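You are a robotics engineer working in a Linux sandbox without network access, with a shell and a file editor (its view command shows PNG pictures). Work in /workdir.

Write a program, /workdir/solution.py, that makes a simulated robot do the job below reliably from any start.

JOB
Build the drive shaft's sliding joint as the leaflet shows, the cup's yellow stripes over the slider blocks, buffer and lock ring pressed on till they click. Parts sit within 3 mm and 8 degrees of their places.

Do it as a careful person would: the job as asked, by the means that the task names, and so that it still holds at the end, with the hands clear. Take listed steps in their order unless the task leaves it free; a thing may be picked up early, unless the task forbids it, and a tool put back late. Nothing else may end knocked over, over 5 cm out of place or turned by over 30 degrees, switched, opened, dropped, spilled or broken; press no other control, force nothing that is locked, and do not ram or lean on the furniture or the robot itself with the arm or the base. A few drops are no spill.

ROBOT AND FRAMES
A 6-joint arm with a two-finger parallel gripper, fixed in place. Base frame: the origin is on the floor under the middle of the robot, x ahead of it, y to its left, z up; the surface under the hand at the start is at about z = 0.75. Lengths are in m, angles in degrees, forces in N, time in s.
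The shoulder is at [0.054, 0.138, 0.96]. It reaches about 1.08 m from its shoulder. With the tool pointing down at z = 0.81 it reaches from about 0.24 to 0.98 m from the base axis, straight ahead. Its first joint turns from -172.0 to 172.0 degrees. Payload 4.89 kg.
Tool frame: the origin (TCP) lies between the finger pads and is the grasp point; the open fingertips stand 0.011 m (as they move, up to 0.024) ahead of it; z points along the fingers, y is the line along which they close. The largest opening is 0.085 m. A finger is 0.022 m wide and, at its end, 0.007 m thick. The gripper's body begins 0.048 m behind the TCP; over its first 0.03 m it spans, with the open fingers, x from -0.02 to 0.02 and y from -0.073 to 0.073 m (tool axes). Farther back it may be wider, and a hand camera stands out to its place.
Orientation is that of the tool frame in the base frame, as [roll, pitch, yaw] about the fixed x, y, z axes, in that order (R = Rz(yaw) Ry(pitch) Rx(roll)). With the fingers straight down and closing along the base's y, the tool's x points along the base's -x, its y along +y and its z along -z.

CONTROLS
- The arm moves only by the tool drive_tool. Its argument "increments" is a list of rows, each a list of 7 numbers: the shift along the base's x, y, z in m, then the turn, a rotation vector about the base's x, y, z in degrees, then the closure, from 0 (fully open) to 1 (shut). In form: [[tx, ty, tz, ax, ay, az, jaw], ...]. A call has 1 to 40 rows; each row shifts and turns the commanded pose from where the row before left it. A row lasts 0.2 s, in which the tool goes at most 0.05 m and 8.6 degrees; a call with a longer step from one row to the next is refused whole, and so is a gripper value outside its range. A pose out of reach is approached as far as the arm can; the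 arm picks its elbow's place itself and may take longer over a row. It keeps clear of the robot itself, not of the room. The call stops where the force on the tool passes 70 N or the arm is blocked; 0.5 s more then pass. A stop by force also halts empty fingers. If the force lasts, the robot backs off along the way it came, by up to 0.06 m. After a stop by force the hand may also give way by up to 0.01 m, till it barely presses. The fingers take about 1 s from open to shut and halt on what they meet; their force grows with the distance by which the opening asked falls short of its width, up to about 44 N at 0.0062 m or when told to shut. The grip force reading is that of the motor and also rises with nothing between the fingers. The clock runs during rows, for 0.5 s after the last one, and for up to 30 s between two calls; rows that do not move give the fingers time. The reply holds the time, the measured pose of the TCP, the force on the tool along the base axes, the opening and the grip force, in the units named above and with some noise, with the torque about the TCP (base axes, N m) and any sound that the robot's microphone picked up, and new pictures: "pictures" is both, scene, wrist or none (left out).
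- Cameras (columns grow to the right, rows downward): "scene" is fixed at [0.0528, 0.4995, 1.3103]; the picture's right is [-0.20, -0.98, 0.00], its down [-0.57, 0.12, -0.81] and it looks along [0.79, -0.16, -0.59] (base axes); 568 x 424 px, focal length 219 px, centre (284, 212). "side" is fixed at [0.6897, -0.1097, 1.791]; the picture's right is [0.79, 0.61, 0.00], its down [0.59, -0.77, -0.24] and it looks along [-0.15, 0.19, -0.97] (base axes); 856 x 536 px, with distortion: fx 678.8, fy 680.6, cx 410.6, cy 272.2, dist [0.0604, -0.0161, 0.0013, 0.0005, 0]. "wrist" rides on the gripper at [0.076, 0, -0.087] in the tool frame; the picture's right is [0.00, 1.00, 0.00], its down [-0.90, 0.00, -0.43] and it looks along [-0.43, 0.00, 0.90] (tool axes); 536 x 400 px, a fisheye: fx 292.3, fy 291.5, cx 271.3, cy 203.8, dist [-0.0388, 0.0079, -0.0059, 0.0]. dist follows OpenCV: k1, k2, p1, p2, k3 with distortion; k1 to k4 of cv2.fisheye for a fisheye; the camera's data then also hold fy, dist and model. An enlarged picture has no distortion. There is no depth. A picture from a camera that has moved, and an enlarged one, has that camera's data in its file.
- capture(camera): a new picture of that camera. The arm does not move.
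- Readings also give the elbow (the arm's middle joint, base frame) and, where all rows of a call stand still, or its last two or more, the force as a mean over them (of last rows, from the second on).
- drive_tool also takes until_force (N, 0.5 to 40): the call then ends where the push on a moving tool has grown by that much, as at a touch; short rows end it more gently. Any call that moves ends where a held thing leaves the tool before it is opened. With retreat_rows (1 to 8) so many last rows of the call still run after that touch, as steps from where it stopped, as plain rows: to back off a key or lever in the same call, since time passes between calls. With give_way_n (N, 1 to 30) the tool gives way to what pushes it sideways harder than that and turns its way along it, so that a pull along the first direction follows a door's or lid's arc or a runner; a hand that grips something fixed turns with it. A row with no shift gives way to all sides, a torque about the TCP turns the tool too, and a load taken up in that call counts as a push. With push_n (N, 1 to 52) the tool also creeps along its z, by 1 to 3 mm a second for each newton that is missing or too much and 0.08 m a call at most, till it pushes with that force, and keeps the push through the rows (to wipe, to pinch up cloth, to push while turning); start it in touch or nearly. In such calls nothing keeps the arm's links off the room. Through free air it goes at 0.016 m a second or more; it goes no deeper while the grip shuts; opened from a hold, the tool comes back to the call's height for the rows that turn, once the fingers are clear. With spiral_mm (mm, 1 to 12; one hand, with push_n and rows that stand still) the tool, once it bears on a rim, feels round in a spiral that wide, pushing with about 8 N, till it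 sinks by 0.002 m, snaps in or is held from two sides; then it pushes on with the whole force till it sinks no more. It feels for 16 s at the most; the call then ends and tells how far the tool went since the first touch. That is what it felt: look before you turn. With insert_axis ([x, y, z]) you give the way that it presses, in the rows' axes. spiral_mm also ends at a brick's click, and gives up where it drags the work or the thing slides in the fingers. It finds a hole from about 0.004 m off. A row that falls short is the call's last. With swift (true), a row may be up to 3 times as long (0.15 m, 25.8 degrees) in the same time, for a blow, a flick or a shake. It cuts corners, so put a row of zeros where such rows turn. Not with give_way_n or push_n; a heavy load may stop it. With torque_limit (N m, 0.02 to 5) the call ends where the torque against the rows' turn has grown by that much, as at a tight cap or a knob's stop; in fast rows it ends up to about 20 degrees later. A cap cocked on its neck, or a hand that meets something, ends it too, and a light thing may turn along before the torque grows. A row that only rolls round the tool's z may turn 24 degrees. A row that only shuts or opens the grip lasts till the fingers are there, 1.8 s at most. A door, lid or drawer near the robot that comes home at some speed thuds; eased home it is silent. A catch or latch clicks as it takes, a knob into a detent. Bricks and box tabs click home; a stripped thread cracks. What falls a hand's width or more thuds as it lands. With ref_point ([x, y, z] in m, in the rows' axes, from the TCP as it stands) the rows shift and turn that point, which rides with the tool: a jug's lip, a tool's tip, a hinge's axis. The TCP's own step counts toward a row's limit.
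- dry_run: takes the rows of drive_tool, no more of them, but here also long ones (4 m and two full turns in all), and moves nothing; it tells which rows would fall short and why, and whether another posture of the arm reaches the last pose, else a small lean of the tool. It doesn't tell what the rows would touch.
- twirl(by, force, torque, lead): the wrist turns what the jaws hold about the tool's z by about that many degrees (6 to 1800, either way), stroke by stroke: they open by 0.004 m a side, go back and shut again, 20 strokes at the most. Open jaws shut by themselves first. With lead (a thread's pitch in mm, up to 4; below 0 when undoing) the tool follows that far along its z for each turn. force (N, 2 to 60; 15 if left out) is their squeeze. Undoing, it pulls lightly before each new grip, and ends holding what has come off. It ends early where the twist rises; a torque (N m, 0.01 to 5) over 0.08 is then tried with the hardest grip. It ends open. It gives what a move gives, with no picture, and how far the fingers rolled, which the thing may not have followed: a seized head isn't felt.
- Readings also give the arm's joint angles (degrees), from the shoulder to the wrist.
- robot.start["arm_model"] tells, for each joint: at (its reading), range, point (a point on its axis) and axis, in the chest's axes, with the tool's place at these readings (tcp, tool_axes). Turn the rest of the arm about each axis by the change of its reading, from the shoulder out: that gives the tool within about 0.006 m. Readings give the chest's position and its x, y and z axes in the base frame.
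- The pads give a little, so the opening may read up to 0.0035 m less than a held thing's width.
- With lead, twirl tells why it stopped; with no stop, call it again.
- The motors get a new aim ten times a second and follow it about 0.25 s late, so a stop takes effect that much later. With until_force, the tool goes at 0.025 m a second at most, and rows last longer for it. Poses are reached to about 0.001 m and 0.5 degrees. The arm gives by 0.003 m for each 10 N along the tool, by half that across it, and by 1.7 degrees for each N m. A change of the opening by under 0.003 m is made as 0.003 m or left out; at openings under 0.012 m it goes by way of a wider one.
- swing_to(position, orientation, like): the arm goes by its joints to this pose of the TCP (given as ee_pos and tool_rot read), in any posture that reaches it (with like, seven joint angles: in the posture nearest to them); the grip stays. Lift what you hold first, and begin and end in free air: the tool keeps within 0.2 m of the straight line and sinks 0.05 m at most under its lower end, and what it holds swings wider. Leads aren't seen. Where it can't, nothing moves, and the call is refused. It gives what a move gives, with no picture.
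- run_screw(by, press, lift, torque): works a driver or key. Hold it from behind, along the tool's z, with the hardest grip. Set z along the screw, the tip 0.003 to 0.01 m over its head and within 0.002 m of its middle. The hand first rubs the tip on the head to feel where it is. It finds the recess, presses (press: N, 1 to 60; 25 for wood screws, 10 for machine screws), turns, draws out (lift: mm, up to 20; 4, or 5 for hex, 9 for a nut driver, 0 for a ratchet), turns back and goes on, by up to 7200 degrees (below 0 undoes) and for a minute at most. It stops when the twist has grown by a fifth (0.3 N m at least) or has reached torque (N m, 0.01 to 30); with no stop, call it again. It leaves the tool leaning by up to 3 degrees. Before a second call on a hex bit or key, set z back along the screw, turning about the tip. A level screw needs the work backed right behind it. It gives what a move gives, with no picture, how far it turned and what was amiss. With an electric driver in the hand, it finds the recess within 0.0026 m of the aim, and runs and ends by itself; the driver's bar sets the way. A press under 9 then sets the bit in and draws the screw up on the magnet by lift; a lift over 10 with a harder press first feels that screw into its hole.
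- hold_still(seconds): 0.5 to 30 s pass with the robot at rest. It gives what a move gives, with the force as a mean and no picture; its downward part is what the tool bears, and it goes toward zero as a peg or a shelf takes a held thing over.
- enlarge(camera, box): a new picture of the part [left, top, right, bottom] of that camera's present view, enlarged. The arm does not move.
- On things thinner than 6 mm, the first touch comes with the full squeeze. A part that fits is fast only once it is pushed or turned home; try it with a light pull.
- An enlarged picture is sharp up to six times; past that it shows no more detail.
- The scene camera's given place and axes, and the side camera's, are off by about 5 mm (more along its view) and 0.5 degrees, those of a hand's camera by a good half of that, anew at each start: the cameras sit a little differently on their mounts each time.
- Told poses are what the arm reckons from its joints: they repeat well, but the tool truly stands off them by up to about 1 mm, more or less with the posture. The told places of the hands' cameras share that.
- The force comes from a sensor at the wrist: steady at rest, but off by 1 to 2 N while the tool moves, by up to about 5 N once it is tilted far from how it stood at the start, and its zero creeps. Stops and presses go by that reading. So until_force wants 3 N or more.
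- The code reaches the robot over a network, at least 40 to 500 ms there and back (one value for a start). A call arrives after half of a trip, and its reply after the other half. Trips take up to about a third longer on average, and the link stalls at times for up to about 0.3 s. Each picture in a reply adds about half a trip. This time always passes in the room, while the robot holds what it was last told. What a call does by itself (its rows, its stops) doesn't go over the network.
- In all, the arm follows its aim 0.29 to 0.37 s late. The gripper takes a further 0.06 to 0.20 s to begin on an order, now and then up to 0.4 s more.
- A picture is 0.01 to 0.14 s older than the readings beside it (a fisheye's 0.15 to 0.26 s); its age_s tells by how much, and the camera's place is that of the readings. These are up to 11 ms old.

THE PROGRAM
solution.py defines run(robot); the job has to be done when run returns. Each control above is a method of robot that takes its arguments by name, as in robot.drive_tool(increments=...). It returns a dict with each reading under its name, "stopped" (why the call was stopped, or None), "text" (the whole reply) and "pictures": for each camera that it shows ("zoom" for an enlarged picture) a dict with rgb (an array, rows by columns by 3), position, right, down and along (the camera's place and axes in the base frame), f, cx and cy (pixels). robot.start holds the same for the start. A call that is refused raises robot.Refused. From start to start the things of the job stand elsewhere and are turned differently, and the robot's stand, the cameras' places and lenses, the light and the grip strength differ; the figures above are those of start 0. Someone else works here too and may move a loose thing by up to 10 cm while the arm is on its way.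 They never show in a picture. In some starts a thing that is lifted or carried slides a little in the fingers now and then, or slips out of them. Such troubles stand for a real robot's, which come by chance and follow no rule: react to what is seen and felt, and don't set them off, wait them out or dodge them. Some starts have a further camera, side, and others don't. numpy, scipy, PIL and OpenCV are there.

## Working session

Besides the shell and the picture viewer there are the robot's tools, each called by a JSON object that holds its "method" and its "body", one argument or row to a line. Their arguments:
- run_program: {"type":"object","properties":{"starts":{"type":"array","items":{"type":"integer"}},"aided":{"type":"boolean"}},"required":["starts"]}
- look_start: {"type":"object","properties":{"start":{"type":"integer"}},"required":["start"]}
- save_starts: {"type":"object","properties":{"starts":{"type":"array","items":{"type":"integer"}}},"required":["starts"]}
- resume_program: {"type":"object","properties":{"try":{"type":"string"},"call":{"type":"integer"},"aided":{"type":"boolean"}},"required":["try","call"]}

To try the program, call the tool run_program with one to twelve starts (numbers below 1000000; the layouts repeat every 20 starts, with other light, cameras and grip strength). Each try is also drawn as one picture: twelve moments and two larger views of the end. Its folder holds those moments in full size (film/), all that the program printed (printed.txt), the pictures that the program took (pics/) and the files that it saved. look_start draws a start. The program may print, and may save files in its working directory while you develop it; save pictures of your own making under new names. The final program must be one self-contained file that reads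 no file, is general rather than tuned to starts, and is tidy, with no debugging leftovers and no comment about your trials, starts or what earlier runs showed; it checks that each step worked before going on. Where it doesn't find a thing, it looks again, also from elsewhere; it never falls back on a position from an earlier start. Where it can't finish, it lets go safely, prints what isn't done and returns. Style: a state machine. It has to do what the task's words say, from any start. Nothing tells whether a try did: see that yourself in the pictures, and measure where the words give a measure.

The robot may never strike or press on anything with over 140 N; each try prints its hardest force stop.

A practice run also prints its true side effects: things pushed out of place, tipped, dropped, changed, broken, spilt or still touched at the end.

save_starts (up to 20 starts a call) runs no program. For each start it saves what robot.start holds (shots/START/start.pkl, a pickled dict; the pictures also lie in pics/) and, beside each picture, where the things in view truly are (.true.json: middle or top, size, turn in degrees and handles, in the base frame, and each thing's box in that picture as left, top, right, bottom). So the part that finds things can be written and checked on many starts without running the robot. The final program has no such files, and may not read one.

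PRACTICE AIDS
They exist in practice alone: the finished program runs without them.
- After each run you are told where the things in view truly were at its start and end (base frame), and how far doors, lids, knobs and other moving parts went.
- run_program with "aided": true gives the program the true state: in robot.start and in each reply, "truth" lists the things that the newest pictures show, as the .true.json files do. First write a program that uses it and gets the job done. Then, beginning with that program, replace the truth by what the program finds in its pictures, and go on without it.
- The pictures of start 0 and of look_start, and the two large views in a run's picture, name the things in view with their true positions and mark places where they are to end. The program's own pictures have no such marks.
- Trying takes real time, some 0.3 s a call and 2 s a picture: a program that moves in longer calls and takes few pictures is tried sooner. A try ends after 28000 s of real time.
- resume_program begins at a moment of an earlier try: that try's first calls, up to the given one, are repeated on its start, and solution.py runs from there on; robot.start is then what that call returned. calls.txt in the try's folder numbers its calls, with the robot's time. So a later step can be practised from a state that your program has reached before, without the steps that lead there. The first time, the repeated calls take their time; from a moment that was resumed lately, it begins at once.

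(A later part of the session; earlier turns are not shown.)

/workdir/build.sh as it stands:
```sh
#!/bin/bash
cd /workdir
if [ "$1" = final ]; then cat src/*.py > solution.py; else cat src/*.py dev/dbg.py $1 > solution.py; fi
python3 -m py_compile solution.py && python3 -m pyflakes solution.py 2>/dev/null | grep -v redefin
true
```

```bash
cd /workdir && cat src/e_job.py | head -420
```

```text
# ---------------------------------------------------------------- the job

PLATE_MARK = Mark("red", 10, 90, length=124)
TABLE_GUESS = 0.75
STIFFNESS = 2.4 / MM
PIN_HALF = 20 * MM
BLOCK_LIP = np.array([0, 5.2, 4]) * MM
OVER_BLOCKS = 130.3 * MM
HOVER = 60 * MM
NUDGES = np.array([(0, 0), (0, 0), (0, 1), (0, -1), (1, 0), (-1, 0), (0, 2), (0, -2)]) * 1.2 * MM
MOST_SETBACKS, MOST_GRASPS = 8, 12

# How far a guess may be off in a fit: three shifts and three turns.
ON_BENCH = (3 * MM, 3 * MM, 0.4 * MM, 0.002, 0.002, 0.12)
FALLEN = (3 * MM, 3 * MM, 1.5 * MM, 0.08, 0.08, 0.12)
HELD_FAST = (1.5 * MM, 0.7 * MM, 0.05 * MM, 0.002, 0.002, 0.002)
HELD_LOOSELY = (2 * MM, 0.7 * MM, 3 * MM, 0.002, 0.08, 0.002)
ON_SHAFT = (0.5 * MM, 0.5 * MM, 2 * MM, 0.01, 0.01, 0.001)
PERCHED = (2 * MM, 2 * MM, 2 * MM, 0.08, 0.08, 0.001)
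ON_PIN = (0.5 * MM, 2 * MM, 0.3 * MM, 0.01, 0.08, 0.03)


class Seat:
    """Where a round part's foot goes, in millimetres above the bench.

    entry: where it is still clear of everything; caught: from where on it is guided; home: its
    place. press: the opening with which the fingertips push it home, if it has to be pushed.
    """

    def __init__(self, entry, caught, home, push=8, press=None, clicks=False):
        self.entry, self.caught, self.home = np.array([entry, caught, home]) * MM
        self.push, self.press, self.clicks = push, press and press * MM, clicks


class Job:
    """The state machine: each state is a method that returns the next one."""

    def __init__(self, robot):
        self.arm = Arm(robot)
        self.eye = Eye(self.arm)
        boot = Part("boot", BOOT, Mark("black", 30, 50, gap=10), 59, 34, squeeze=9, soft=True,
                    falls=(67, 180), waist=39, proof=0.42)
        pin = Lying("cross pin", PIN, Mark("steel", 12, 7, length=38), 10, 0.6, stand=10,
                    falls=(72,), ahead=26, proof=0.43)
        left, right = (Lying(f"{side} slider block", BLOCK, Mark("brass", 10, 14), 17, 2,
                             falls=(0,), ahead=5, proof=0.68) for side in ("left", "right"))
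        buffer = Part("buffer", BUFFER, Mark("orange", 9, 19), 20, 2, soft=True, falls=(90, 180), waist=5.5)
        cup = Cup("cup", CUP, Mark("steel", 56, 46, gap=8), 52, 30, pitches=(0, 18),
                  falls=(90,), waist=34, proof=0.48)
        band = Part("band", BAND, Mark("thin", 6, 63, hole=56), 61, 1.5, squeeze=4,
                    pitches=(-35,), proof_on_shaft=0.75)
        bearing = Part("bearing", BEARING, Mark("blue", 12, 38, hole=26), 42, 2)
        ring = Part("lock ring", RING, Mark("brass", 12, 32, gap=12), 28, 0.6, stand=12, falls=(12, 28))
        self.parts = [boot, pin, left, right, buffer, cup, band, bearing, ring]
        self.pin, self.cup, self.sides = pin, cup, {left: 1, right: -1}
        self.seats = {boot: Seat(140, 59, 55.5, push=5),
                      buffer: Seat(140, 136, 132.8, press=2, clicks=True),
                      cup: Seat(145, 99.5, 97),
                      band: Seat(177, 99, 96, push=4),
                      bearing: Seat(177, 164.5, 154.7, push=12, press=22),
                      ring: Seat(177, 173, 167.2, push=10, press=18.5, clicks=True)}
        self.todo = list(self.parts)
        self.fixture = self.bench = self.axis = None
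        self.overviews = []
        self.pin_offset = self.block_line = None
        self.grasp = self.held = None
        self.held_share = 0.0
        self.unloaded = np.zeros(3)
        self.grasps_tried = []
        self.setbacks = self.misses = 0
        self.problem = None

    @property
    def part(self):
        return self.todo[0]

    @property
    def assembly_top(self):
        return max(pose.out(shape.corners)[:, 2].max() for shape, pose in self.assembly()) - self.bench.table

    @property
    def left_at_shaft(self):
        """Whether the part was near the shaft when it was last seen or held."""
        place = self.part.last_place
        return place is not None and np.linalg.norm((place - self.axis)[:2]) < 45 * MM

    def run(self, state):
        while state:
            try:
                state = state()
            except (Setback, self.arm.robot.Refused) as trouble:
                print(f"Setback: {trouble}.")
                self.setbacks += 1
                self.problem = trouble
                state = self.recover if self.setbacks <= MOST_SETBACKS else self.give_up
            except Impasse as trouble:
                self.problem = trouble
                state = self.give_up

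    # ---- states: getting to know the bench

    def find_fixture(self):
        """Spots the red plate in the fixed camera's picture, else from the hand, and looks closer."""
        arm = self.arm
        scene = Overview(View(arm.robot.capture(camera="scene")["pictures"]["scene"]))
        hints = [place for _, place, _ in scene.spot(PLATE_MARK, TABLE_GUESS, [0.5, 0], 0.7, 3)]
        hints += [arm.pivot * [1, 1, 0] + 0.58 * level(angle * DEG) + EZ * TABLE_GUESS for angle in (0, -40, 40)]
        arm.grip(FULL_OPENING)
        for hint in hints:
            arm.move(arm.within_reach(viewpoint(hint, arm.outward(hint), 0, 0.42, 12 * DEG)))
            for _, place, angle in Overview(self.eye.whole()).spot(PLATE_MARK, TABLE_GUESS, hint, 0.3, 2):
                yaw = arm.outward(place) + wrap(angle + math.pi / 2 - arm.outward(place), math.pi)
                guesses = [Pose([*place[:2], TABLE_GUESS], turn(EZ * (yaw + k * DEG))) for k in (0, -6, 6)]
                pose, share = fit_pose([self.eye.zoom(place, 0.24)], PLATE, guesses,
                                       (0.01, 0.01, 0.005, 0.001, 0.001, 0.1), search=15 * MM)
                if share > 0.55:
                    self.fixture = Pose(pose.p, turn(EZ * heading(pose.R[:, 0])))
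                    return self.calibrate
        raise Setback("the fixture was not found")

    def calibrate(self):
        """Fits the fixture's place and the camera's mount to views from all round and one touch."""
        arm, eye, rough = self.arm, self.eye, self.fixture
        views = []
        for yaw, pitch, distance, above in [(0, 0, 0.2, 20), (0, 25, 0.2, 0), (-90, 25, 0.2, 0), (-90, 0, 0.16, 0),
                                            (0, 0, 0.16, 0), (90, 0, 0.16, 0), (90, 25, 0.2, 0)]:
            arm.move(viewpoint(rough.out(SHAFT.middle), self.yaw(yaw), pitch * DEG, distance, above * DEG))
            views += [(eye.zoom(rough.out(EZ * 0.03), 0.2), PLATE), (eye.zoom(rough.out(SHAFT.middle), 0.06), SHAFT)]
        values = np.array([*rough.p, self.yaw(), *eye.mount])
        spread = np.array([0.01, 0.01, 1e-5, 0.05, 0.004, 0.004, 0.004, 0.006, 0.006, 0.006])

        def refine(shapes, reaches):
            def scene(x):
                trial = values + x * spread
                pose = Pose(trial[:3], turn(EZ * trial[3]))
                for view, _ in views:
                    view.remount(trial[4:])
                return [(view, shape, pose, [(SHAFT, pose)]) for view, shape in views if shape in shapes]
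            x, shares = adjust(scene, len(spread), reaches)
            values[:] += x * spread
            return np.mean(shares)

        refine([PLATE], (22, 14, 8, 5, 3))
        arm.move(Pose([*values[:2], values[2] + SPIGOT_TOP + 40 * MM], hand_axes(self.yaw())))
        arm.grip(2 * MM)
        values[2] = self.touch_down(35 * MM) - tip_reach(arm.opening) - SPIGOT_TOP
        arm.shift(EZ * 30 * MM)
        arm.grip(FULL_OPENING)
        refine([PLATE], (14, 8, 5, 3))
        if refine([PLATE, SHAFT], (7, 5, 3, 2, 2)) < 0.5:
            raise Setback("the fixture could not be measured")
        eye.mount = values[4:]
        self.fixture = Pose(values[:3], turn(EZ * values[3]))
        self.axis = self.fixture.p
        self.bench = Bench(self.fixture, self.parts)
        self.setbacks = 0
        return self.take_stock

    def take_stock(self):
        """Surveys the bench and finds the parts, so that the hand can keep clear of them."""
        self.survey()
        for part in self.todo:
            self.search(part, self.overviews)
        return self.locate

    # ---- states: taking a part

    def locate(self):
        """Makes sure that the next part's place is known: looks near where it last was, then all over."""
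        part = self.part
        if part.pose is None and part.last_place is not None:
            self.search(part, [self.overlook(part.last_place - 0.1 * self.fixture.R[:, 0])])
        for shift in (0.0, 0.12):
            if part.pose is None:
                self.survey(shift)
                self.search(part, self.overviews)
                part.fallen |= part.pose is None
        if part.pose is None:
            return self.look_for_perch
        if part in self.sides and self.pin_offset is None:
            return self.ready_pin
        return self.line_up if part is self.cup and self.block_line is None else self.approach

    def approach(self):
        """Hovers over the part and looks at it, till the grasp that it calls for stays the same."""
        arm, part = self.arm, self.part
        if len(self.grasps_tried) >= MOST_GRASPS:
            raise Impasse(f"no good grip was had on the {part.name}")
        self.grasp = self.best_grasp()
        for _ in range(3):
            self.hover()
            if not self.examine(part, part.middle, 10 * MM):
                part.pose = None
                raise Setback(f"the {part.name} is not where it was")
            self.grasp = self.best_grasp()
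            if np.linalg.norm(turn_vector(self.grasp.R @ arm.pose.R.T)) < 15 * DEG:
                return self.pick
        self.hover()
        return self.pick

    def pick(self):
        """Goes down to the part, watching that it stays, and grips it."""
        arm, part, grasp = self.arm, self.part, self.grasp
        arm.place(arm.within_reach(grasp.shifted(EZ * HOVER)))
        self.grasps_tried.append(grasp)
        for goal in (grasp.p + EZ * (part.shape.span / 2 + 5 * MM), grasp.p):
            arm.feel(goal - arm.pose.p, 5, step=4 * MM)
            if arm.pose.p[2] > goal[2] + (3 if part.steady else 7) * MM:
                part.pose = None
                raise Setback(f"something is in the way at the {part.name}")
            self.confirm_unmoved()
        if not arm.reply["stopped"] and arm.pose.p[2] > grasp.p[2] + 0.6 * MM:
            arm.shift(-EZ * MM)
        arm.grip(grasp.width - part.squeeze)
        if not arm.holds() or arm.opening > grasp.width + 2 * MM:
            part.pose, part.fallen = None, True
            raise Setback(f"the fingers missed the {part.name}")
        ready = part.steady and not grasp.detour
        self.held = part.in_fingers(arm.pose) if ready else part.centred(arm.pose, part.pose.R)
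        part.pose, arm.clicks = None, 0
        if not ready:
            return self.set_down
        self.measure_held(fresh=True)
        if part in self.seats:
            return self.seat_cup if part is self.cup else self.seat_part
        return self.insert_pin if part is self.pin else self.hang_block

    def set_down(self):
        """Stands the held part on a bare piece of the bench, from where it is taken afresh."""
        arm, part, bench = self.arm, self.part, self.bench
        width, pitch = self.grasp.width, self.grasp.release_pitch
        points, middle = self.body(width + FINGER_ROOM), self.held.out(part.shape.middle)
        handy, poses = arm.handy(arm.pose.p), []
        cramped = [tried.p for tried in self.grasps_tried if tried.detour]
        for spot in bench.free_spots(handy, part.shape.span / 2 + 30 * MM, cramped)[:60:2]:
            for yaw in np.arange(0, 360, 30) * DEG:
                axes = hand_axes(yaw, pitch)
                height = bench.table + 12 * MM - (points @ axes[2]).min()
                poses.append(Grasp([*(spot - axes @ middle)[:2], height], axes, width, pitch))
        if not poses:
            raise Impasse(f"there is no room to set the {part.name} down")

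        def penalty(pose):
            """It should be near, and a part left on its side is best righted with its foot away from the arm."""
            outward = np.dot(pose.R @ self.held.R[:, 2], level(arm.outward(pose.p)))
            return 5 * np.linalg.norm((pose.p - handy)[:2]) + 2 * outward * self.grasp.detour

        self.travel(self.roomiest(poses, penalty))
        self.advance(-EZ, 24 * MM, 6)
        self.let_go(50 * MM)
        part.fallen = True
        return self.locate

    # ---- states: fitting a part

    def seat_part(self):
        """Lowers a round part over the shaft; where it meets a rim, tries a little to the side."""
        arm, part, seat = self.arm, self.part, self.seats[self.part]
        self.travel(self.upright_over(seat.entry + 12 * MM))
        for _ in range(5):
            self.measure_held()
            nudge = [*NUDGES[self.misses % len(NUDGES)], 0]
            arm.place(self.upright_over(seat.entry + 4 * MM).shifted(nudge), self.held.p)
            if self.lower(self.held.p, seat.home - 2 * MM, seat.push) < seat.caught:
                self.let_go(max(part.shape.top, self.assembly_top - seat.home) + 10 * MM)
                return self.press_home if seat.press and not arm.clicks else self.check
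            self.misses += 1
            arm.move(self.upright_over(seat.entry + 12 * MM), step=10 * MM)
        raise Setback(f"the {part.name} would not go on")

    def press_home(self):
        """Pushes the part down with the fingertips till it clicks or is at its stop."""
        arm, part, seat = self.arm, self.part, self.seats[self.part]
        start = max(self.assembly_top, seat.caught + part.shape.top) + 4 * MM
        yaw = arm.outward(self.axis) + wrap(self.setbacks * 60 * DEG, math.pi)
        above = Pose(self.axis + EZ * (start + tip_reach(seat.press)), hand_axes(yaw))
        self.travel(above.shifted(EZ * 10 * MM))
        arm.grip(seat.press)
        arm.place(above)
        tips, floor = EZ * tip_reach(seat.press), seat.home + part.shape.top - 2.5 * MM
        height = self.lower(tips, floor, 30) - part.shape.top
        if not arm.clicks and (seat.clicks or height > seat.home + 0.7 * MM):
            height = self.lower(tips, floor, 52, self.unloaded) - part.shape.top
        at_stop = height < seat.home + 0.7 * MM and (arm.force - self.unloaded)[2] > 20
        self.unload()
        arm.shift(EZ * 25 * MM)
        if seat.clicks and not arm.clicks:
            if not at_stop:
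                raise Setback(f"the {part.name} did not click")
            if part.fallen:
                raise Impasse(f"the {part.name} is at its stop but did not click; it may be upside down")
        return self.check

    def insert_pin(self):
        """Pushes the pin in from the left, till a little more of it stands out there."""
        arm = self.arm

        def tool(offset, aside=0.0, up=0.0):
            place = self.fixture.out([aside, offset, HOLE_HEIGHT + up])
            return Pose(place, lying(self.yaw(-90))) @ self.held.inverse()

        clear, goal = SHAFT_RADIUS + PIN_HALF + 3 * MM, 1 * MM
        self.travel(tool(clear + 45 * MM))
        for _ in range(5):
            arm.move(tool(clear + 3 * MM), step=10 * MM)
            self.measure_held()
            arm.place(tool(clear, *NUDGES[self.misses % len(NUDGES)]), self.held.out(EZ * PIN_HALF))
            self.advance(-self.fixture.R[:, 1], clear - goal, 9)
            if self.fixture.into(self.carried().p)[1] < goal + 1.5 * MM:
                self.let_go(35 * MM)
                return self.check
            self.misses += 1
        arm.move(tool(clear + 3 * MM), step=10 * MM)
        raise Setback("the cross pin would not go in")

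    def ready_pin(self):
        """Has the pin stand well out of the shaft on the next block's side, and notes how far."""
        side, home = self.sides[self.part], self.home_of(self.pin)
        for _ in range(3):
            pose = self.find_on_shaft(self.pin, [home.shifted(self.fixture.R[:, 1] * k * MM) for k in (-6, 0, 6)])
            if pose is not None and side * self.fixture.into(pose.p)[1] > -1.3 * MM:
                self.pin_offset = self.fixture.into(pose.p)[1]
                return self.approach
            self.pinch_pin(44 * MM, side * 3 * MM)
        raise Setback("the cross pin does not stand out of the shaft")

    def hang_block(self):
        """Hooks the tilted block over the pin's end, rights it and slides it on.

        The pin is loose in the shaft. Pressed sideways it binds there, so it stays where it is.
        """
        arm, side = self.arm, self.sides[self.part]
        out, across = side * self.fixture.R[:, 1], self.fixture.R[:, 0]
        upright, lean = lying(heading(-out)), np.cross(out, EZ) * 22 * DEG
        end = PIN_HALF + side * self.pin_offset

        def tool(distance, up, tilt):
            lip = self.fixture.out(EZ * (HOLE_HEIGHT + 4.5 * MM + up)) + out * distance
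            return Pose(lip, turn(tilt) @ upright) @ Pose(-BLOCK_LIP) @ self.held.inverse()

        self.travel(Pose(self.fixture.out(EZ * (SPIGOT_TOP + 15 * MM)), upright) @ self.held.inverse())
        self.measure_held()
        self.touch_down(16 * MM)
        gap = self.fixture.into(self.carried().p)[2] - self.part.width / 2 - SPIGOT_TOP
        self.held = self.held.shifted(-arm.pose.R.T @ EZ * gap)
        arm.shift(EZ * 6 * MM)
        self.measure_held(fresh=True)
        lip, unloaded_upright = self.held.out(BLOCK_LIP), arm.force
        arm.move(tool(end + 8 * MM, 30 * MM, 0 * lean), tool(end + 6 * MM, 2 * MM, lean), step=15 * MM)
        arm.place(tool(end + 2 * MM, 1.5 * MM, lean), lip)
        self.unloaded, self.pin_offset = arm.force, None
        arm.shift(-out * 6 * MM, step=2 * MM)
        arm.shift(-EZ * 2 * MM, step=1 * MM)
        hooked = self.bear(-EZ, 3.8, 4)
        arm.drive([arm.aim.turned(-lean * k / 6, arm.aim.out(lip)) for k in range(1, 7)], settle=3)
        self.unloaded = unloaded_upright
        arm.shift((2 * across + EZ - out) * MM, step=3 * MM)
        self.bear(EZ, -1, 4)
        if hooked and self.bear(across, 2.2, 3):
            arm.shift(-out * (np.dot(arm.pose.out(lip) - self.fixture.p, out) - SHAFT_RADIUS + MM), step=1 * MM)
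            if self.pin_fills_block():
                self.let_go(30 * MM)
                return self.close_up
        self.back_off(out * 14 * MM)
        raise Setback(f"the {self.part.name} missed the pin")

    def close_up(self):
        """Pushes the pin and the blocks up to their places; a first block leaves more pin for the second."""
        self.pinch_pin(*((44 * MM, -3 * MM) if self.sides.get(self.part) == 1 else (39 * MM, 0)))
        return self.check

    def line_up(self):
        """Has the blocks stand square and close to the shaft, and notes the line on which they lie."""
        places, rolls = self.measure_blocks()
        for _ in range(2):
            rolled = {side: roll for side, roll in rolls.items() if abs(roll) > 3 * DEG}
            if not rolled and max(abs(place[1]) for place in places.values()) < 17.2 * MM:
                break
            for side, roll in rolled.items():
                self.square_block(side, roll)
            self.pinch_pin(39 * MM, 0)
            places, rolls = self.measure_blocks()
        self.block_line = self.yaw(90 + np.clip(heading(places[1] - places[-1]) / DEG - 90, -2.5, 2.5))
        return self.approach

    def seat_cup(self):
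        """Feels for the shaft's middle with the cup's bore, then lowers the cup's slot over the blocks."""
        arm, seat = self.arm, self.seats[self.cup]
        self.travel(self.upright_over(seat.entry + 12 * MM))
        self.measure_held()
        foot = self.held.p
        arm.place(self.upright_over(seat.entry + 4 * MM), foot)
        if self.lower(foot, OVER_BLOCKS + 3 * MM, 3) < OVER_BLOCKS + 5 * MM:
            arm.place(self.upright_over(OVER_BLOCKS), foot)
            across, touches = level(self.block_line - math.pi / 2), []
            for distance in (3 * MM, -6 * MM):
                arm.shift(across * distance, step=2 * MM)
                touches.append(np.dot(self.carried().p - self.axis, across))
            arm.shift(across * 3 * MM, step=2 * MM)
            arm.trim(foot, self.axis + EZ * OVER_BLOCKS + across * np.mean(touches), across)
            arm.shift(-EZ * 4 * MM, step=1 * MM)
            if self.lower(foot, seat.home - 2 * MM, 4, self.unloaded) < seat.caught:
                self.let_go(CUP.top + 10 * MM)
                return self.check
        self.block_line = None
        self.back_off(EZ * 30 * MM)
        raise Setback("the cup would not go on")

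    def check(self):
        """Looks whether the part sits in its place."""
        part = self.part
        pose = self.find_on_shaft(part, [self.home_of(part)])
        if pose is None or not self.is_home(pose):
            raise Setback(f"the {part.name} is not in its place")
        if part is self.cup:
            self.axis = np.array([*pose.out(EZ * CUP.top)[:2], self.bench.table])
        print(f"Fitted: {part.name}, with a click." if self.arm.clicks else f"Fitted: {part.name}.")
        part.pose = self.home_of(part)
```

```bash
cd /workdir && sed -n 420,840p src/e_job.py
```

```text
        part.pose = self.home_of(part)
        self.todo.pop(0)
        self.setbacks, self.misses, self.grasps_tried = 0, 0, []
        return self.locate if self.todo else self.finish

    # ---- states: setbacks and the end

    def recover(self):
        """Gets clear and takes the step up again from wherever the part is now."""
        arm, part = self.arm, self.part
        arm.rest()
        if self.held is not None and arm.holds():
            self.back_off(EZ * 5 * MM)
            return self.set_down
        if self.held is not None:
            part.last_place, part.fallen, self.held = self.carried().p, True, None
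        arm.grip(max(arm.opening, self.grasp.width if self.grasp else 0) + 8 * MM)
        self.back_off(EZ * 50 * MM)
        if self.bench is None:
            return self.find_fixture
        return self.look_at_shaft if part.pose is None and self.left_at_shaft else self.locate

    def look_at_shaft(self):
        """Goes on with a part that has stayed on the shaft, at its place or short of it."""
        part, home, seat = self.part, self.home_of(self.part), self.seats.get(self.part)
        way = EZ if seat else self.fixture.R[:, 1] * self.sides.get(part, 1)
        distances = np.arange(0, seat.entry - seat.home if seat else 22 * MM, 7 * MM)
        part.pose = self.find_on_shaft(part, [home.shifted(way * distance) for distance in distances])
        if part.pose is None:
            part.fallen = True
            return self.locate
        return self.carry_on

    def look_for_perch(self):
        """Looks whether a part that is nowhere on the bench hangs askew on the assembly."""
        part = self.part
        if part in self.seats and self.left_at_shaft:
            part.pose = self.find_on_shaft(part, self.perches(), PERCHED, proof=0.65)
        if part.pose is None:
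            raise Impasse(f"the {part.name} was not found")
        return self.carry_on

    def carry_on(self):
        """Chooses how to go on with a part that shows on the shaft."""
        part, seat = self.part, self.seats.get(self.part)
        if not seat or seat.press and part.askew < 12 * DEG:
            part.pose = None
            return self.press_home if seat else self.close_up
        if self.is_home(part.pose):
            part.pose = None
            return self.check
        return self.take_off

    def take_off(self):
        """Goes for a part on the shaft, to set it down and begin with it afresh."""
        self.part.steady, self.block_line = False, None
        self.grasp = self.best_grasp()
        self.hover()
        return self.pick

    def give_up(self):
        """Sets down what is held, gets clear and tells what is left to do."""
        try:
            if self.held is not None and self.arm.holds():
                self.set_down()
            self.back_off(EZ * 80 * MM)
        except (Setback, Impasse, self.arm.robot.Refused):
            pass
        print(f"Stopped: {self.problem}. Not fitted: {', '.join(part.name for part in self.todo)}.")

    def finish(self):
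        self.back_off(EZ * 60 * MM)
        print("The sliding joint is assembled.")

    # ---- looking at the bench

    def yaw(self, degrees=0):
        """A heading, given in the fixture's frame."""
        return heading(self.fixture.R[:, 0]) + degrees * DEG

    def overlook(self, place):
        """An overview with the camera high above this place."""
        axes = hand_axes(self.yaw())
        camera = np.array([*place[:2], self.bench.table + 0.42])
        self.open_to(FULL_OPENING)
        self.travel(self.arm.within_reach(Pose(camera - axes @ CAMERA_AT, axes)))
        return Overview(self.eye.whole())

    def survey(self, shift=0.0):
        self.overviews = [self.overlook(self.fixture.out([x - shift / 2, way * (y + shift), 0]))
                          for x, way in [(-0.24, 1), (-0.06, -1), (0.12, 1)] for y in (-0.32, 0, 0.32)]
        self.bench.carve(self.overviews)
        for part in self.todo:
            if part.pose is not None:
                self.bench.account_for(part)

    def search(self, part, overviews):
        """Looks closely at the likeliest places of a part till one of them proves right."""
        arm, bench = self.arm, self.bench
        hints = [(score, place) for overview in overviews for score, place, _ in overview.spot(
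            part.mark, bench.table, overview.view.camera.p + 0.1 * self.fixture.R[:, 0], 0.3)]
        if part.last_place is not None:
            last = np.array([*part.last_place[:2], bench.table + part.mark.height])
            hints = [(score / (1 + np.linalg.norm(place - last) / 0.15), place) for score, place in hints]
            hints.append((0.15, last))
        ruled_out, looks = [other.middle for other in self.todo if other.pose is not None], 0
        for _, place in sorted(hints, key=lambda hint: -hint[0]):
            if (looks == 6 or any(np.linalg.norm((place - other)[:2]) < 14 * MM for other in ruled_out)
                    or np.linalg.norm((place - self.axis)[:2]) < 35 * MM or bench.at(bench.from_edge, place) < 0.09):
                continue
            looks += 1
            ruled_out.append(place)
            self.travel(arm.within_reach(viewpoint(place, arm.outward(place), 0, 0.33, 4 * DEG)))
            if self.examine(part, place, (26 if part.fallen else 16) * MM):
                return

    def fingers(self, view):
        return [(Fingers(self.arm.opening), view.tool)]

    def examine(self, part, place, search):
        """Fits the ways in which a part may rest to an enlarged picture. Tells whether it is there."""
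        bench, shape = self.bench, part.shape
        view = self.eye.zoom(place, shape.span + 2 * search + 10 * MM)
        floors, tilts, clear = {0.0, part.stand}, [part.attitude], True
        if part.fallen:
            clear = bench.bare_around(part, place, shape.span / 2 + 5 * MM)
            floors, tilts = [0.0] if clear else np.arange(0, 13, 4) * MM, [part.attitude, *part.falls]
        fits = []
        for floor, tilt in itertools.product(floors, tilts):
            plain = tilt == part.attitude
            pose, share = fit_pose([view], shape, part.resting(place, bench.table + floor, tilt),
                                   ON_BENCH if plain else FALLEN, search=search, screens=self.fingers(view))
            merit = share + 0.08 * (plain and floor == (0 if part.fallen else part.stand))
            as_before = part.pose is not None and np.linalg.norm(pose.out(shape.middle) - part.middle) < 2.5 * MM
            fits.append((merit + 0.15 * as_before, merit, pose, plain))
        _, merit, pose, plain = max(fits, key=lambda fit: fit[0])
        if merit < part.proof + 0.08:
            return False
        part.seen(view, pose)
        part.steady, part.last_place = plain and clear, part.middle
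        bench.account_for(part)
        return True

    def confirm_unmoved(self):
        part = self.part
        if part.steady:
            view = self.eye.zoom(part.middle, part.shape.span + 18 * MM)
            pose, share = fit_pose([view], part.shape, [part.pose], ON_BENCH, search=4 * MM, screens=self.fingers(view))
            if share < 0.35 or np.linalg.norm(pose.p - part.pose.p) > 2.5 * MM:
                part.pose = None
                raise Setback(f"the {part.name} has moved")

    # ---- looking at the hand and the assembly

    def carried(self):
        return self.arm.pose @ self.held

    def measure_held(self, fresh=False):
        """Measures how the part sits in the fingers.

        fresh: its height and tilt are known; this look is the one that later ones are compared with.
        A big part that has slid since is measured anew; a small one has to be taken afresh.
        """
        part, shape = self.part, self.part.gripped_shape(self.arm.opening)
        view = self.eye.zoom(self.carried().out(shape.middle), shape.span + 20 * MM)
        guess, axes, screens = view.tool @ self.held, view.tool.R, self.fingers(view)
        pose, share = fit_pose([view], shape, [guess], HELD_FAST, axes, 3 * MM, screens)
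        slid = not fresh and abs(np.dot(pose.p - guess.p, axes[:, 0])) > 0.6 * MM
        if slid or not fresh and share < self.held_share - 0.15:
            pads = view.tool.out(EZ * 15 * MM)
            guesses = [guess.turned(axes[:, 1] * k * DEG, pads) for k in (0, -6, 6, -12, 12, -20, 20)]
            loose, loose_share = fit_pose([view], shape, guesses, HELD_LOOSELY, axes, 12 * MM, screens)
            slid |= loose_share > share + 0.15
            if slid and loose_share > share + 0.03:
                pose, share = loose, loose_share
        if share < 0.35 or slid and (shape.middle[2] < 20 * MM or angle_between(pose.R[:, 2], guess.R[:, 2]) > 6 * DEG):
            raise Setback(f"the {part.name} does not sit well in the fingers")
        if part is self.cup:
            stripe = part.stripe(view, pose)
            if stripe is None:
                raise Setback("no stripe shows on the cup")
            pose = pose @ Pose(R=turn(EZ * stripe))
        if fresh or slid:
            self.held, self.held_share = view.tool.inverse() @ pose, share
            self.held.p[1] -= self.held.out(shape.middle)[1]

    def pin_fills_block(self):
        """Tells whether steel shows in the middle of the held block's bore, and not its brass wall."""
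        view = self.eye.zoom(self.carried().p, 40 * MM)
        patch = np.array([[[x, y, 0] for x in np.linspace(-1, 1, 7)] for y in np.linspace(-0.5, 0.5, 5)]) * MM

        def blueness(x, y):
            points = patch + [x * MM, y * MM, BLOCK.bottom]
            _, green, blue = view.sample(view.rgb, view.project(self.carried().out(points))).mean((0, 1)) + 2
            return blue / green

        return blueness(0, 1) > min(blueness(x, -5.5) for x in (-5.5, 5.5)) + 0.22

    def home_of(self, part):
        """The pose that a part is to have."""
        if part in self.seats:
            return Pose(self.axis + EZ * self.seats[part].home, self.fixture.R)
        offset = self.sides.get(part, 0) * (SHAFT_RADIUS + 4.3 * MM)
        return self.fixture @ Pose([0, offset, HOLE_HEIGHT - 0.4 * MM], lying(math.pi / 2))

    def is_home(self, pose):
        home, slack = self.home_of(self.part), (5 if self.part is self.pin else 2.2) * MM
        return np.linalg.norm(pose.p - home.p) < slack and angle_between(pose.R[:, 2], home.R[:, 2]) < 6 * DEG

    def assembly(self, without=None):
        """The shaft and the parts that are on it, as things that hide others."""
        fitted = [part for part in self.parts if part not in self.todo and part is not without]
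        return [(SHAFT, self.fixture), *((part.shape, self.home_of(part)) for part in fitted)]

    def perches(self):
        """The poses in which the round part comes to rest if it is lowered askew onto the assembly."""
        seat, rims, below, poses = self.seats[self.part], self.part.shape.rims[:, 0], self.assembly()[-3:], []
        for tilt, angle, aside in itertools.product((10, 25, 40), np.arange(0, 360, 20) * DEG, (0, 6, -6)):
            axes = turn(EZ * angle) @ turn(EY * tilt * DEG)
            pose = Pose(self.axis + EZ * (seat.entry + 12 * MM) + level(angle) * aside * MM, axes)
            while pose.p[2] > self.bench.table + seat.home and not any(
                    shape.contains(where.into(pose.out(rims) - 2 * MM * EZ)).any() for shape, where in below):
                pose = pose.shifted(-2 * MM * EZ)
            poses.append(pose)
        return poses

    def find_on_shaft(self, part, guesses, spread=None, proof=None):
        """Looks at the assembly. Gives the pose in which the part shows there, or None."""
        middles = np.array([guess.out(part.shape.middle) for guess in guesses])
        target = self.fixture.out(EZ * max(0.12, middles[:, 2].mean() - self.bench.table))
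        self.open_to(FULL_OPENING)
        self.travel(viewpoint(target, self.yaw(), 20 * DEG, 0.2))
        span = max(part.shape.span + 25 * MM, 70 * MM) + np.ptp(middles, axis=0).max()
        view = self.eye.zoom(middles.mean(0), span)
        pose, share = fit_pose([view], part.shape, guesses, spread or (ON_SHAFT if part in self.seats else ON_PIN),
                               self.fixture.R, 5 * MM, self.assembly(part) + self.fingers(view))
        return pose if share > (proof or part.proof_on_shaft) else None

    def measure_blocks(self):
        """For each side, the block's place in the fixture's frame and its roll about the pin."""
        middle, axes = self.fixture.out(EZ * HOLE_HEIGHT), self.fixture.R
        self.open_to(FULL_OPENING)
        self.travel(viewpoint(middle, self.yaw(), -25 * DEG, 0.18))
        from_above, places, rolls = self.eye.zoom(middle, 60 * MM), {}, {}
        for block, side in self.sides.items():
            home = self.home_of(block)
            self.travel(viewpoint(home.p, self.yaw(-90 * side), 25 * DEG, 0.19))
            guesses = [home.turned(axes[:, 1] * roll * DEG) for roll in range(-45, 45, 9)]
            pose, share = fit_pose([self.eye.zoom(home.p, 50 * MM), from_above], BLOCK, guesses, ON_PIN, axes,
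                                   3 * MM, self.assembly(block))
            if share < 0.35:
                raise Setback(f"the {block.name} does not show on the pin")
            places[side] = self.fixture.into(pose.p)
            rolls[side] = wrap(math.atan2(np.dot(pose.R[:, 1], axes[:, 0]), pose.R[2, 1]), math.pi / 2)
        return places, rolls

    # ---- moving

    def open_to(self, opening):
        """Has the empty fingers take this opening during the next move."""
        self.arm.jaw = max(0.0, 1 - opening / FULL_OPENING)

    def body(self, opening):
        """Points on the hand and on what it holds, in the tool frame."""
        points = hand_points(opening)
        return points if self.held is None else np.concatenate([points, self.held.out(self.part.shape.corners)])

    def roomiest(self, grasps, penalty):
        """The grasp that is within reach and keeps hand and wrist farthest from things."""
        arm, bench = self.arm, self.bench
        heights = bench.heights(without=self.part)
        near, far = bench.widen(heights, 3 * MM), bench.widen(heights, 12 * MM)

        def cost(grasp):
            points = np.concatenate([grasp.out(self.body(grasp.width + FINGER_ROOM)), arm.wrist_points(grasp)])
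            return (300 * bench.clash(near, points) + 10 * bench.clash(far, points) + penalty(grasp)
                    + 2 * abs(hand_pitch(grasp.R)) + 0.3 * abs(wrap(hand_yaw(grasp.R) - arm.outward(grasp.p))))

        grasps = [grasp for grasp in grasps
                  if min(arm.reach_margin(grasp.shifted(EZ * up)) for up in (0, 40 * MM)) > 0]
        if not grasps:
            raise Impasse(f"the {self.part.name} is out of reach")
        return min(grasps, key=cost)

    def best_grasp(self):
        """The roomiest grasp; one that has been tried already, or a detour, is less welcome."""
        def penalty(grasp):
            alike = [np.linalg.norm(grasp.p - tried.p) < 8 * MM
                     and np.linalg.norm(turn_vector(grasp.R @ tried.R.T)) < 25 * DEG for tried in self.grasps_tried]
            return 1.5 * sum(alike) + 3.5 * grasp.detour

        return self.roomiest(self.part.grasps() + self.part.detours(), penalty)

    def hover(self):
        self.open_to(self.grasp.width + FINGER_ROOM)
        try:
            self.travel(self.arm.within_reach(self.grasp.shifted(EZ * HOVER)))
        except Setback:
            self.grasps_tried.append(self.grasp)
            raise

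    def travel(self, goal):
        """Goes up, across and down to the goal, by feel where the map shows something in the way.

        A held part stays as low as the things on the way allow.
        """
        arm, bench, empty = self.arm, self.bench, self.held is None
        floor, step = (100 * MM, 36 * MM) if empty else (22 * MM, 15 * MM)
        heights = np.maximum(bench.widen(bench.heights(), 15 * MM), floor)
        points = self.body(max(arm.opening, arm.asked))
        way, levels = [arm.aim, *arm.line(arm.aim, goal, step)], []
        for pose in way:
            depth = bench.depths(heights, np.concatenate([pose.out(points), arm.wrist_points(pose)])).max()
            levels.append(max(min(pose.p[2] + depth, bench.table + 0.34), pose.p[2] if empty else 0))
        levels = maximum_filter1d(levels, 5)
        levels = np.minimum(np.maximum.accumulate(levels), np.maximum.accumulate(levels[::-1])[::-1])
        way = [arm.within_reach(Pose([*pose.p[:2], z], pose.R)) for pose, z in zip(way, levels)]
        depth = bench.depths(bench.widen(bench.heights(without=self.part), 3 * MM), goal.out(points)).max()
        by_feel = min(depth, levels[-1] - goal.p[2]) if depth > 2 * MM else 0.0
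        descent = arm.line(way[-1], goal.shifted(EZ * by_feel), min(step, 20 * MM))
        arm.follow([way[0], *way, way[-1], *descent], 1.25 * step)
        if by_feel > 0 and arm.feel(-EZ * by_feel, 6, step=4 * MM):
            raise Setback("something is in the way")

    def upright_over(self, height):
        """The tool pose that holds the round part upright on the axis with its foot this high."""
        axes = hand_axes(self.yaw(), self.grasp.release_pitch)
        axes = align(axes @ self.held.R[:, 2], EZ) @ axes
        if self.part is self.cup:
            axes = turn(EZ * wrap(self.block_line - heading(axes @ self.held.R[:, 0]), math.pi)) @ axes
        return Pose(self.axis + EZ * height - axes @ self.held.p, axes)

    def pinch_pin(self, opening, offset):
        """Closes the fingers along the pin to this opening, about a point this far left of the shaft."""
        place = self.fixture.out([0, offset, HOLE_HEIGHT - 8 * MM + tip_reach(opening)])
        around = Pose(place, hand_axes(self.yaw()))
        self.open_to(FULL_OPENING)
        self.travel(around.shifted(EZ * 35 * MM))
        self.arm.place(around)
        self.arm.grip(opening)
        self.arm.grip(opening + 12 * MM)
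        self.arm.shift(EZ * 35 * MM)

    def square_block(self, side, roll):
        """Grips a block that has rolled about the pin by its flats, and turns it level."""
        arm, middle = self.arm, self.fixture.out([0, side * 23.5 * MM, HOLE_HEIGHT])
        square = Pose(middle + EZ * (tip_reach(2 * BLOCK.half) - 4 * MM), hand_axes(self.yaw(-90 * side)))
        lean = self.fixture.R[:, 1] * np.clip(roll, -30 * DEG, 30 * DEG)
        leaning = square.turned(lean, middle)
        self.open_to(30 * MM)
        self.travel(leaning.shifted(-leaning.R[:, 2] * 30 * MM))
        arm.place(leaning)
        arm.grip(13 * MM)
        arm.drive([square.turned(lean * k / 8, middle) for k in range(7, -1, -1)], settle=3)
        arm.grip(26 * MM)
        arm.shift(EZ * 35 * MM)

    def touch_down(self, depth):
        """Feels down to a light touch. Gives the height of the TCP there."""
        if not self.arm.feel(-EZ * depth, 3, step=1 * MM):
            raise Setback("nothing was felt where the shaft should be")
        self.arm.rest()
        return self.arm.pose.p[2]

    def advance(self, way, distance, limit, unloaded=None):
        """Goes along a way, yielding sideways, till that far, a click or a push of limit newtons."""
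        arm = self.arm
        self.unloaded = arm.rest() if unloaded is None else unloaded
        start, clicks, touch = arm.pose.p, arm.clicks, None
        for _ in range(40):
            if self.held is not None and not arm.holds():
                raise Setback(f"the {self.part.name} slipped out of the fingers")
            left = distance - np.dot(arm.pose.p - start, way)
            load = arm.force - self.unloaded
            push = -np.dot(load, way)
            if left < 0.6 * MM or push > limit or arm.clicks > clicks:
                break
            if push < 1.5 and left > 3 * MM and (touch is None or np.dot(arm.pose.p - touch, way) > 0.7 * MM):
                if arm.feel(way * left, min(limit, 5), step=2 * MM):
                    touch = arm.pose.p
                    arm.shift(way * MM)
            else:
                aside = load + push * way
                step = np.clip(min((limit - push) / STIFFNESS + 0.5 * MM, left + push / STIFFNESS), MM, 3 * MM)
                arm.shift(way * step + 0.6 * aside / STIFFNESS * (np.linalg.norm(aside) > 2), step=2 * MM)

    def lower(self, point, floor, limit, unloaded=None):
        """Lowers a point of the tool frame towards floor. Gives the height that it got to."""
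        self.advance(-EZ, self.arm.pose.out(point)[2] - self.bench.table - floor, limit, unloaded)
        return self.arm.pose.out(point)[2] - self.bench.table

    def bear(self, way, force, most):
        """Steps along a way, so many millimetres at most, till it pushes with this force. Tells whether it does."""
        for step in range(most + 1):
            if np.dot(self.unloaded - self.arm.force, way) > force:
                return True
            if step < most:
                self.arm.shift(way * MM)
        return False

    def unload(self):
        """Takes back the push with which the tool bears on something."""
        load = self.arm.force - self.unloaded
        if np.linalg.norm(load) > 2.5:
            self.arm.shift(0.8 * load / STIFFNESS, step=4 * MM)

    def let_go(self, rise):
        """Eases off, unless that would lift the heavy cup again, opens the fingers and rises."""
        if self.part is not self.cup:
            self.unload()
        self.arm.grip(self.grasp.width + 8 * MM)
        self.part.last_place, self.held = self.carried().out(self.part.shape.middle), None
        self.back_off(EZ * rise)

    def back_off(self, by):
        self.arm.shift(self.arm.within_reach(self.arm.aim.shifted(by)).p - self.arm.aim.p, step=15 * MM)


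def run(robot):
    job = Job(robot)
    job.run(job.find_fixture)
```

```bash
cd /workdir && grep -h "Setback" runs/048_start123/printed.txt runs/046_start103/printed.txt | head; mkdir -p keep/src_v2h && cp src/*.py keep/src_v2h/ && sed -i 's/^MOST_SETBACKS, MOST_GRASPS = 8, 12/MOST_SETBACKS, MOST_GRASPS = 12, 20/' src/e_job.py && ./build.sh final && python3 dev/lint.py && wc -l solution.py && grep -n "open(\|pickle\|truth\|np.load\|imwrite\|import " solution.py
```

```text
Setback: the band is not where it was.
unused globals {'run'}
unused in edges {'eye'}
unused in seen {'view'}
unread attrs set()
long []
1918 solution.py
8:import functools
9:import itertools
10:import math
12:import cv2
13:import numpy as np
14:from scipy.ndimage import maximum_filter1d
15:from scipy.spatial.transform import Rotation
```

```bash
cd /workdir && sed -n 1,300p src/a_core.py
```

```text
"""Builds the drive shaft's sliding joint as its leaflet shows.

Order: boot, cross pin, two slider blocks, buffer, cup, band, bearing, lock ring.
The hand camera is calibrated on the fixture. Every part is found by its colour, measured by
fitting its edges, measured again in the hand, fitted by feel, and checked in a picture.
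Lengths are in metres and angles in radians unless a name says otherwise.
"""
import functools
import itertools
import math

import cv2
import numpy as np
from scipy.ndimage import maximum_filter1d
from scipy.spatial.transform import Rotation

MM = 1e-3
DEG = math.pi / 180
EX, EY, EZ = np.eye(3)

# The hand, in the tool frame.
TOOL_DOWN = np.diag([-1.0, 1.0, -1.0])
CAMERA_AT = np.array([76.5, 0.0, -86.6]) * MM
CAMERA_AXES = np.array([[0, 1, 0], [-0.9023, 0, -0.4311], [-0.4311, 0, 0.9023]]).T
FULL_OPENING = 85 * MM
PAD_HALF_WIDTH = 11 * MM


class Setback(Exception):
    """A step did not go as planned; it may be tried again."""


class Impasse(Exception):
    """The job cannot be finished."""


# ---------------------------------------------------------------- geometry

def turn(vector):
    return cv2.Rodrigues(np.asarray(vector, float))[0]


def turn_vector(matrix):
    return Rotation.from_matrix(matrix).as_rotvec()


def unit(vector):
    return vector / (np.linalg.norm(vector, axis=-1, keepdims=True) + 1e-12)


def wrap(angle, period=2 * math.pi):
    return (angle + period / 2) % period - period / 2


def heading(vector):
    return math.atan2(vector[1], vector[0])


def level(angle):
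    """The horizontal unit vector with this heading."""
    return np.array([math.cos(angle), math.sin(angle), 0.0])


def angle_between(a, b):
    return math.atan2(np.linalg.norm(np.cross(a, b)), np.dot(a, b))


def align(a, b):
    """The least rotation that takes direction a to direction b."""
    return turn(unit(np.cross(a, b)) * angle_between(a, b))


class Pose:
    """A place p and axes R."""

    def __init__(self, p=(0, 0, 0), R=None):
        self.p = np.array(p, float)
        self.R = np.eye(3) if R is None else np.array(R, float)

    def __matmul__(self, other):
        return Pose(self.out(other.p), self.R @ other.R)

    def inverse(self):
        return Pose(-self.p @ self.R, self.R.T)

    def out(self, points):
        return np.asarray(points) @ self.R.T + self.p

    def into(self, points):
        return (np.asarray(points) - self.p) @ self.R

    def shifted(self, by):
        return Pose(self.p + by, self.R)

    def turned(self, vector, about=None):
        about = self.p if about is None else about
        return Pose(about + turn(vector) @ (self.p - about), turn(vector) @ self.R)


def hand_axes(yaw, pitch=0.0):
    """Fingers down, the camera looking towards yaw; pitch swings the fingers that way."""
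    return turn(EZ * yaw) @ turn(-EY * pitch) @ TOOL_DOWN


def hand_yaw(axes):
    return heading(np.cross(axes[:, 1], EZ))


def hand_pitch(axes):
    return math.atan2(-axes[2, 0], -axes[2, 2])


def tip_reach(opening):
    """How far the fingertips stand ahead of the TCP."""
    return MM * np.interp(opening / MM, [0, 10, 20, 28, 42, 52, 60, 70, 85],
                          [24.0, 24.4, 24.1, 23.6, 22.3, 20.6, 18.9, 16.3, 11.0])


# ---------------------------------------------------------------- the arm

class Arm:
    """Moves the tool and keeps track of its commanded and its measured pose."""

    def __init__(self, robot):
        self.robot = robot
        self.jaw = 0.0
        self.clicks = 0
        self._read(robot.start)
        self.aim = Pose(self.pose.p, self.pose.R)
        model = robot.start["arm_model"]
        points = np.array(model["point"]) + robot.start["chest position"]
        self.pivot = points[0]
        self.side_offset = np.dot(points[5] - points[0], model["axis"][1])
        self.hand_length = points[5][2] - self.pose.p[2]
        self.wrist_length = np.linalg.norm(points[6][:2] - points[5][:2])
        self.stretch = sum(np.linalg.norm(np.cross(points[k + 1] - points[k], model["axis"][1]))
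                           for k in (2, 3))

    def _read(self, reply):
        self.reply = reply
        axes = Rotation.from_euler("xyz", reply["tool_rot"], degrees=True).as_matrix()
        self.pose = Pose(reply["ee_pos"], axes)
        self.force = np.array(reply.get("mean force", reply["ft_force"]))
        self.opening = reply["gripper_width"]
        heard = reply["text"].partition("heard:")[2].partition("\n")[0]
        self.clicks += "snap" in heard or "click" in heard

    @property
    def asked(self):
        """The opening that the fingers were last told to take."""
        return FULL_OPENING * (1 - self.jaw)

    def holds(self):
        """Tells whether something is between the fingers. On a soft part they take a moment to settle."""
        if self.reply["gripper_force"] <= 1.5:
            self.rest()
        return self.opening > 3 * MM and self.reply["gripper_force"] > 1.5

    def _base_turn(self, wrist):
        offset = wrist[:2] - self.pivot[:2]
        return heading(offset) - math.asin(min(1, self.side_offset / np.linalg.norm(offset)))

    def _wrist_yaw(self, pose):
        """The hand's yaw, unwrapped so that it lies within the last joint's range."""
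        base = self._wrist(pose)[0]
        return base + wrap(hand_yaw(pose.R) - base)

    def _wrist(self, pose):
        """The heading of the arm's plane, and the middles of the wrist's outer and inner joint."""
        outer = pose.p - self.hand_length * pose.R[:, 2]
        base = self._base_turn(outer)
        return base, outer, outer - self.wrist_length * unit(np.cross(pose.R[:, 2], level(base + math.pi / 2)))

    def wrist_points(self, pose):
        """Points under the wrist and the end of the forearm."""
        base, outer, inner = self._wrist(pose)
        joints = np.array([outer, inner, inner - self.side_offset * level(base + math.pi / 2)])
        return (joints[:, None] + 60 * MM * np.array([EX, -EX, EY, -EY, -EZ / 2]) - 30 * MM * EZ).reshape(-1, 3)

    def reach_margin(self, pose):
        """How far this pose is from where the arm is stretched or meets itself; below zero it is out of reach."""
        base, outer, inner = self._wrist(pose)
        if (angle_between(outer - inner, -pose.R[:, 0]) > 160 * DEG
                or angle_between(pose.R[:, 2], level(base - math.pi / 2)) < 45 * DEG):
            return -1.0
        ahead, up = np.dot(inner - self.pivot, level(base)), inner[2] - self.pivot[2]
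        span = math.hypot(ahead, up)
        return min(self.stretch - 10 * MM - span, span - 0.16, ahead + 0.8 * up - 0.15)

    def outward(self, point):
        """The heading from the arm's foot to a point."""
        return heading(point - self.pivot)

    def handy(self, point):
        """The nearest point at which the hand can lean any way."""
        distance = np.linalg.norm((point - self.pivot)[:2])
        return point + level(self.outward(point)) * (np.clip(distance, 0.42, 0.62) - distance)

    def within_reach(self, pose):
        """The pose, moved towards or away from the arm's foot as far as it needs to be."""
        way = level(self.outward(pose.p)) * (-1 if np.linalg.norm((pose.p - self.pivot)[:2]) > 0.55 else 1)
        for shift in np.arange(0, 0.35, 0.01):
            if self.reach_margin(pose.shifted(way * shift)) > 0:
                return pose.shifted(way * shift)
        return pose

    def drive(self, poses, settle=0, **options):
        """One row for each pose. Tells whether the call was stopped."""
        rows, last = [], self.aim
        for pose in poses:
            rows.append([*(pose.p - last.p), *(turn_vector(pose.R @ last.R.T) / DEG), self.jaw])
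            last = pose
        rows += [[0.0] * 6 + [self.jaw]] * settle
        rows = np.array(rows, float).tolist()
        for first in range(0, len(rows), 40):
            self._read(self.robot.drive_tool(increments=rows[first:first + 40], **options))
            if "out of reach" in self.reply["text"]:
                self.aim = self.pose
                raise Setback("the arm could not reach a pose")
            if self.reply["stopped"]:
                kept = np.allclose(last.R, self.aim.R, atol=1e-6)
                self.aim = Pose(self.pose.p, last.R if kept else self.pose.R)
                return True
        self.aim = last
        return False

    def line(self, start, goal, step=40 * MM, swing=8 * DEG):
        """Poses from start to goal, turning the way that the last joint allows."""
        yaw0, yaw1 = self._wrist_yaw(start), self._wrist_yaw(goal)
        lean0 = turn(-EZ * yaw0) @ start.R
        lean = turn_vector(turn(-EZ * yaw1) @ goal.R @ lean0.T)
        count = max(1, math.ceil(np.linalg.norm(goal.p - start.p) / step - 1e-6),
                    math.ceil(math.hypot(yaw1 - yaw0, np.linalg.norm(lean)) / swing))
        return [Pose(start.p + t * (goal.p - start.p),
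                     turn(EZ * (yaw0 + t * (yaw1 - yaw0))) @ turn(t * lean) @ lean0)
                for t in np.arange(1, count + 1) / count]

    def move(self, *goals, step=40 * MM):
        """A move through free air, with a short dwell at each corner."""
        way = [self.aim]
        for goal in goals:
            way += self.line(way[-1], goal, step) + [goal]
        self.follow(way[1:], step)

    def follow(self, way, step):
        """Goes through free air along poses of which each is turned but little from the last."""
        poses = [self.aim]
        for pose in way:
            count = max(1, math.ceil(np.linalg.norm(pose.p - poses[-1].p) / step - 1e-6))
            poses += [Pose(place, pose.R) for place in np.linspace(poses[-1].p, pose.p, count + 1)[1:]]
        if self.drive(poses[1:], settle=3):
            raise Setback("a move was " + self.reply["stopped"].partition(";")[0])
        if np.linalg.norm(turn_vector(self.pose.R @ self.aim.R.T)) > 1.0 * DEG:
            self.aim = Pose(self.aim.p, self.pose.R)
        if np.abs(self.pose.p - self.aim.p).max() > 1.5 * MM:
            self.aim = Pose(self.pose.p, self.aim.R)

    def place(self, goal, point=np.zeros(3)):
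        """A short move that brings a point of the tool frame as near to its goal as the arm can."""
        self.move(goal, step=20 * MM)
        for _ in range(3):
            error = (goal.out(point) - self.pose.out(point)) / MM
            steps = np.where(np.abs(error) > 0.56, np.round(error), 0) * MM
            if not steps.any():
                break
            self.shift(steps)

    def trim(self, point, goal, way):
        """Brings a point under the tool to its goal, along one way more closely than steps of 1 mm would.

        What whole millimetres leave over is made up by leaning the tool half a degree.
        """
        for _ in range(6):
            lever = self.pose.R @ point
            error = goal - self.pose.p - lever
            if abs(np.dot(error, way)) < 0.25 * MM and np.abs(error).max() < 0.65 * MM:
                break
            whole = np.round(error / MM) * MM
            lean = np.cross(lever, way) * np.dot(error - whole, way) / np.dot(lever, lever)
            self.drive([self.aim.shifted(whole).turned(np.round(2 * lean / DEG) * DEG / 2)], settle=3)

    def shift(self, by, step=20 * MM):
        """A straight move, also in touch with things. Tells whether it was stopped."""
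        return self.drive(self.line(self.aim, self.aim.shifted(by), step), settle=3)

    def feel(self, by, force, step=2 * MM):
        """A straight move that ends at a touch. Tells whether it touched."""
        return self.drive(self.line(self.aim, self.aim.shifted(by), step), until_force=force)

    def grip(self, opening):
        """Drives the fingers to this opening, also where a soft part's giving way halts them."""
        self.jaw = float(np.clip(1 - opening / FULL_OPENING, 0, 1))
        if self.drive([], settle=3):
            self.drive([], settle=3)

    def rest(self):
        """Stands still; gives the mean force."""
        self._read(self.robot.hold_still(seconds=0.5))
        return self.force
```

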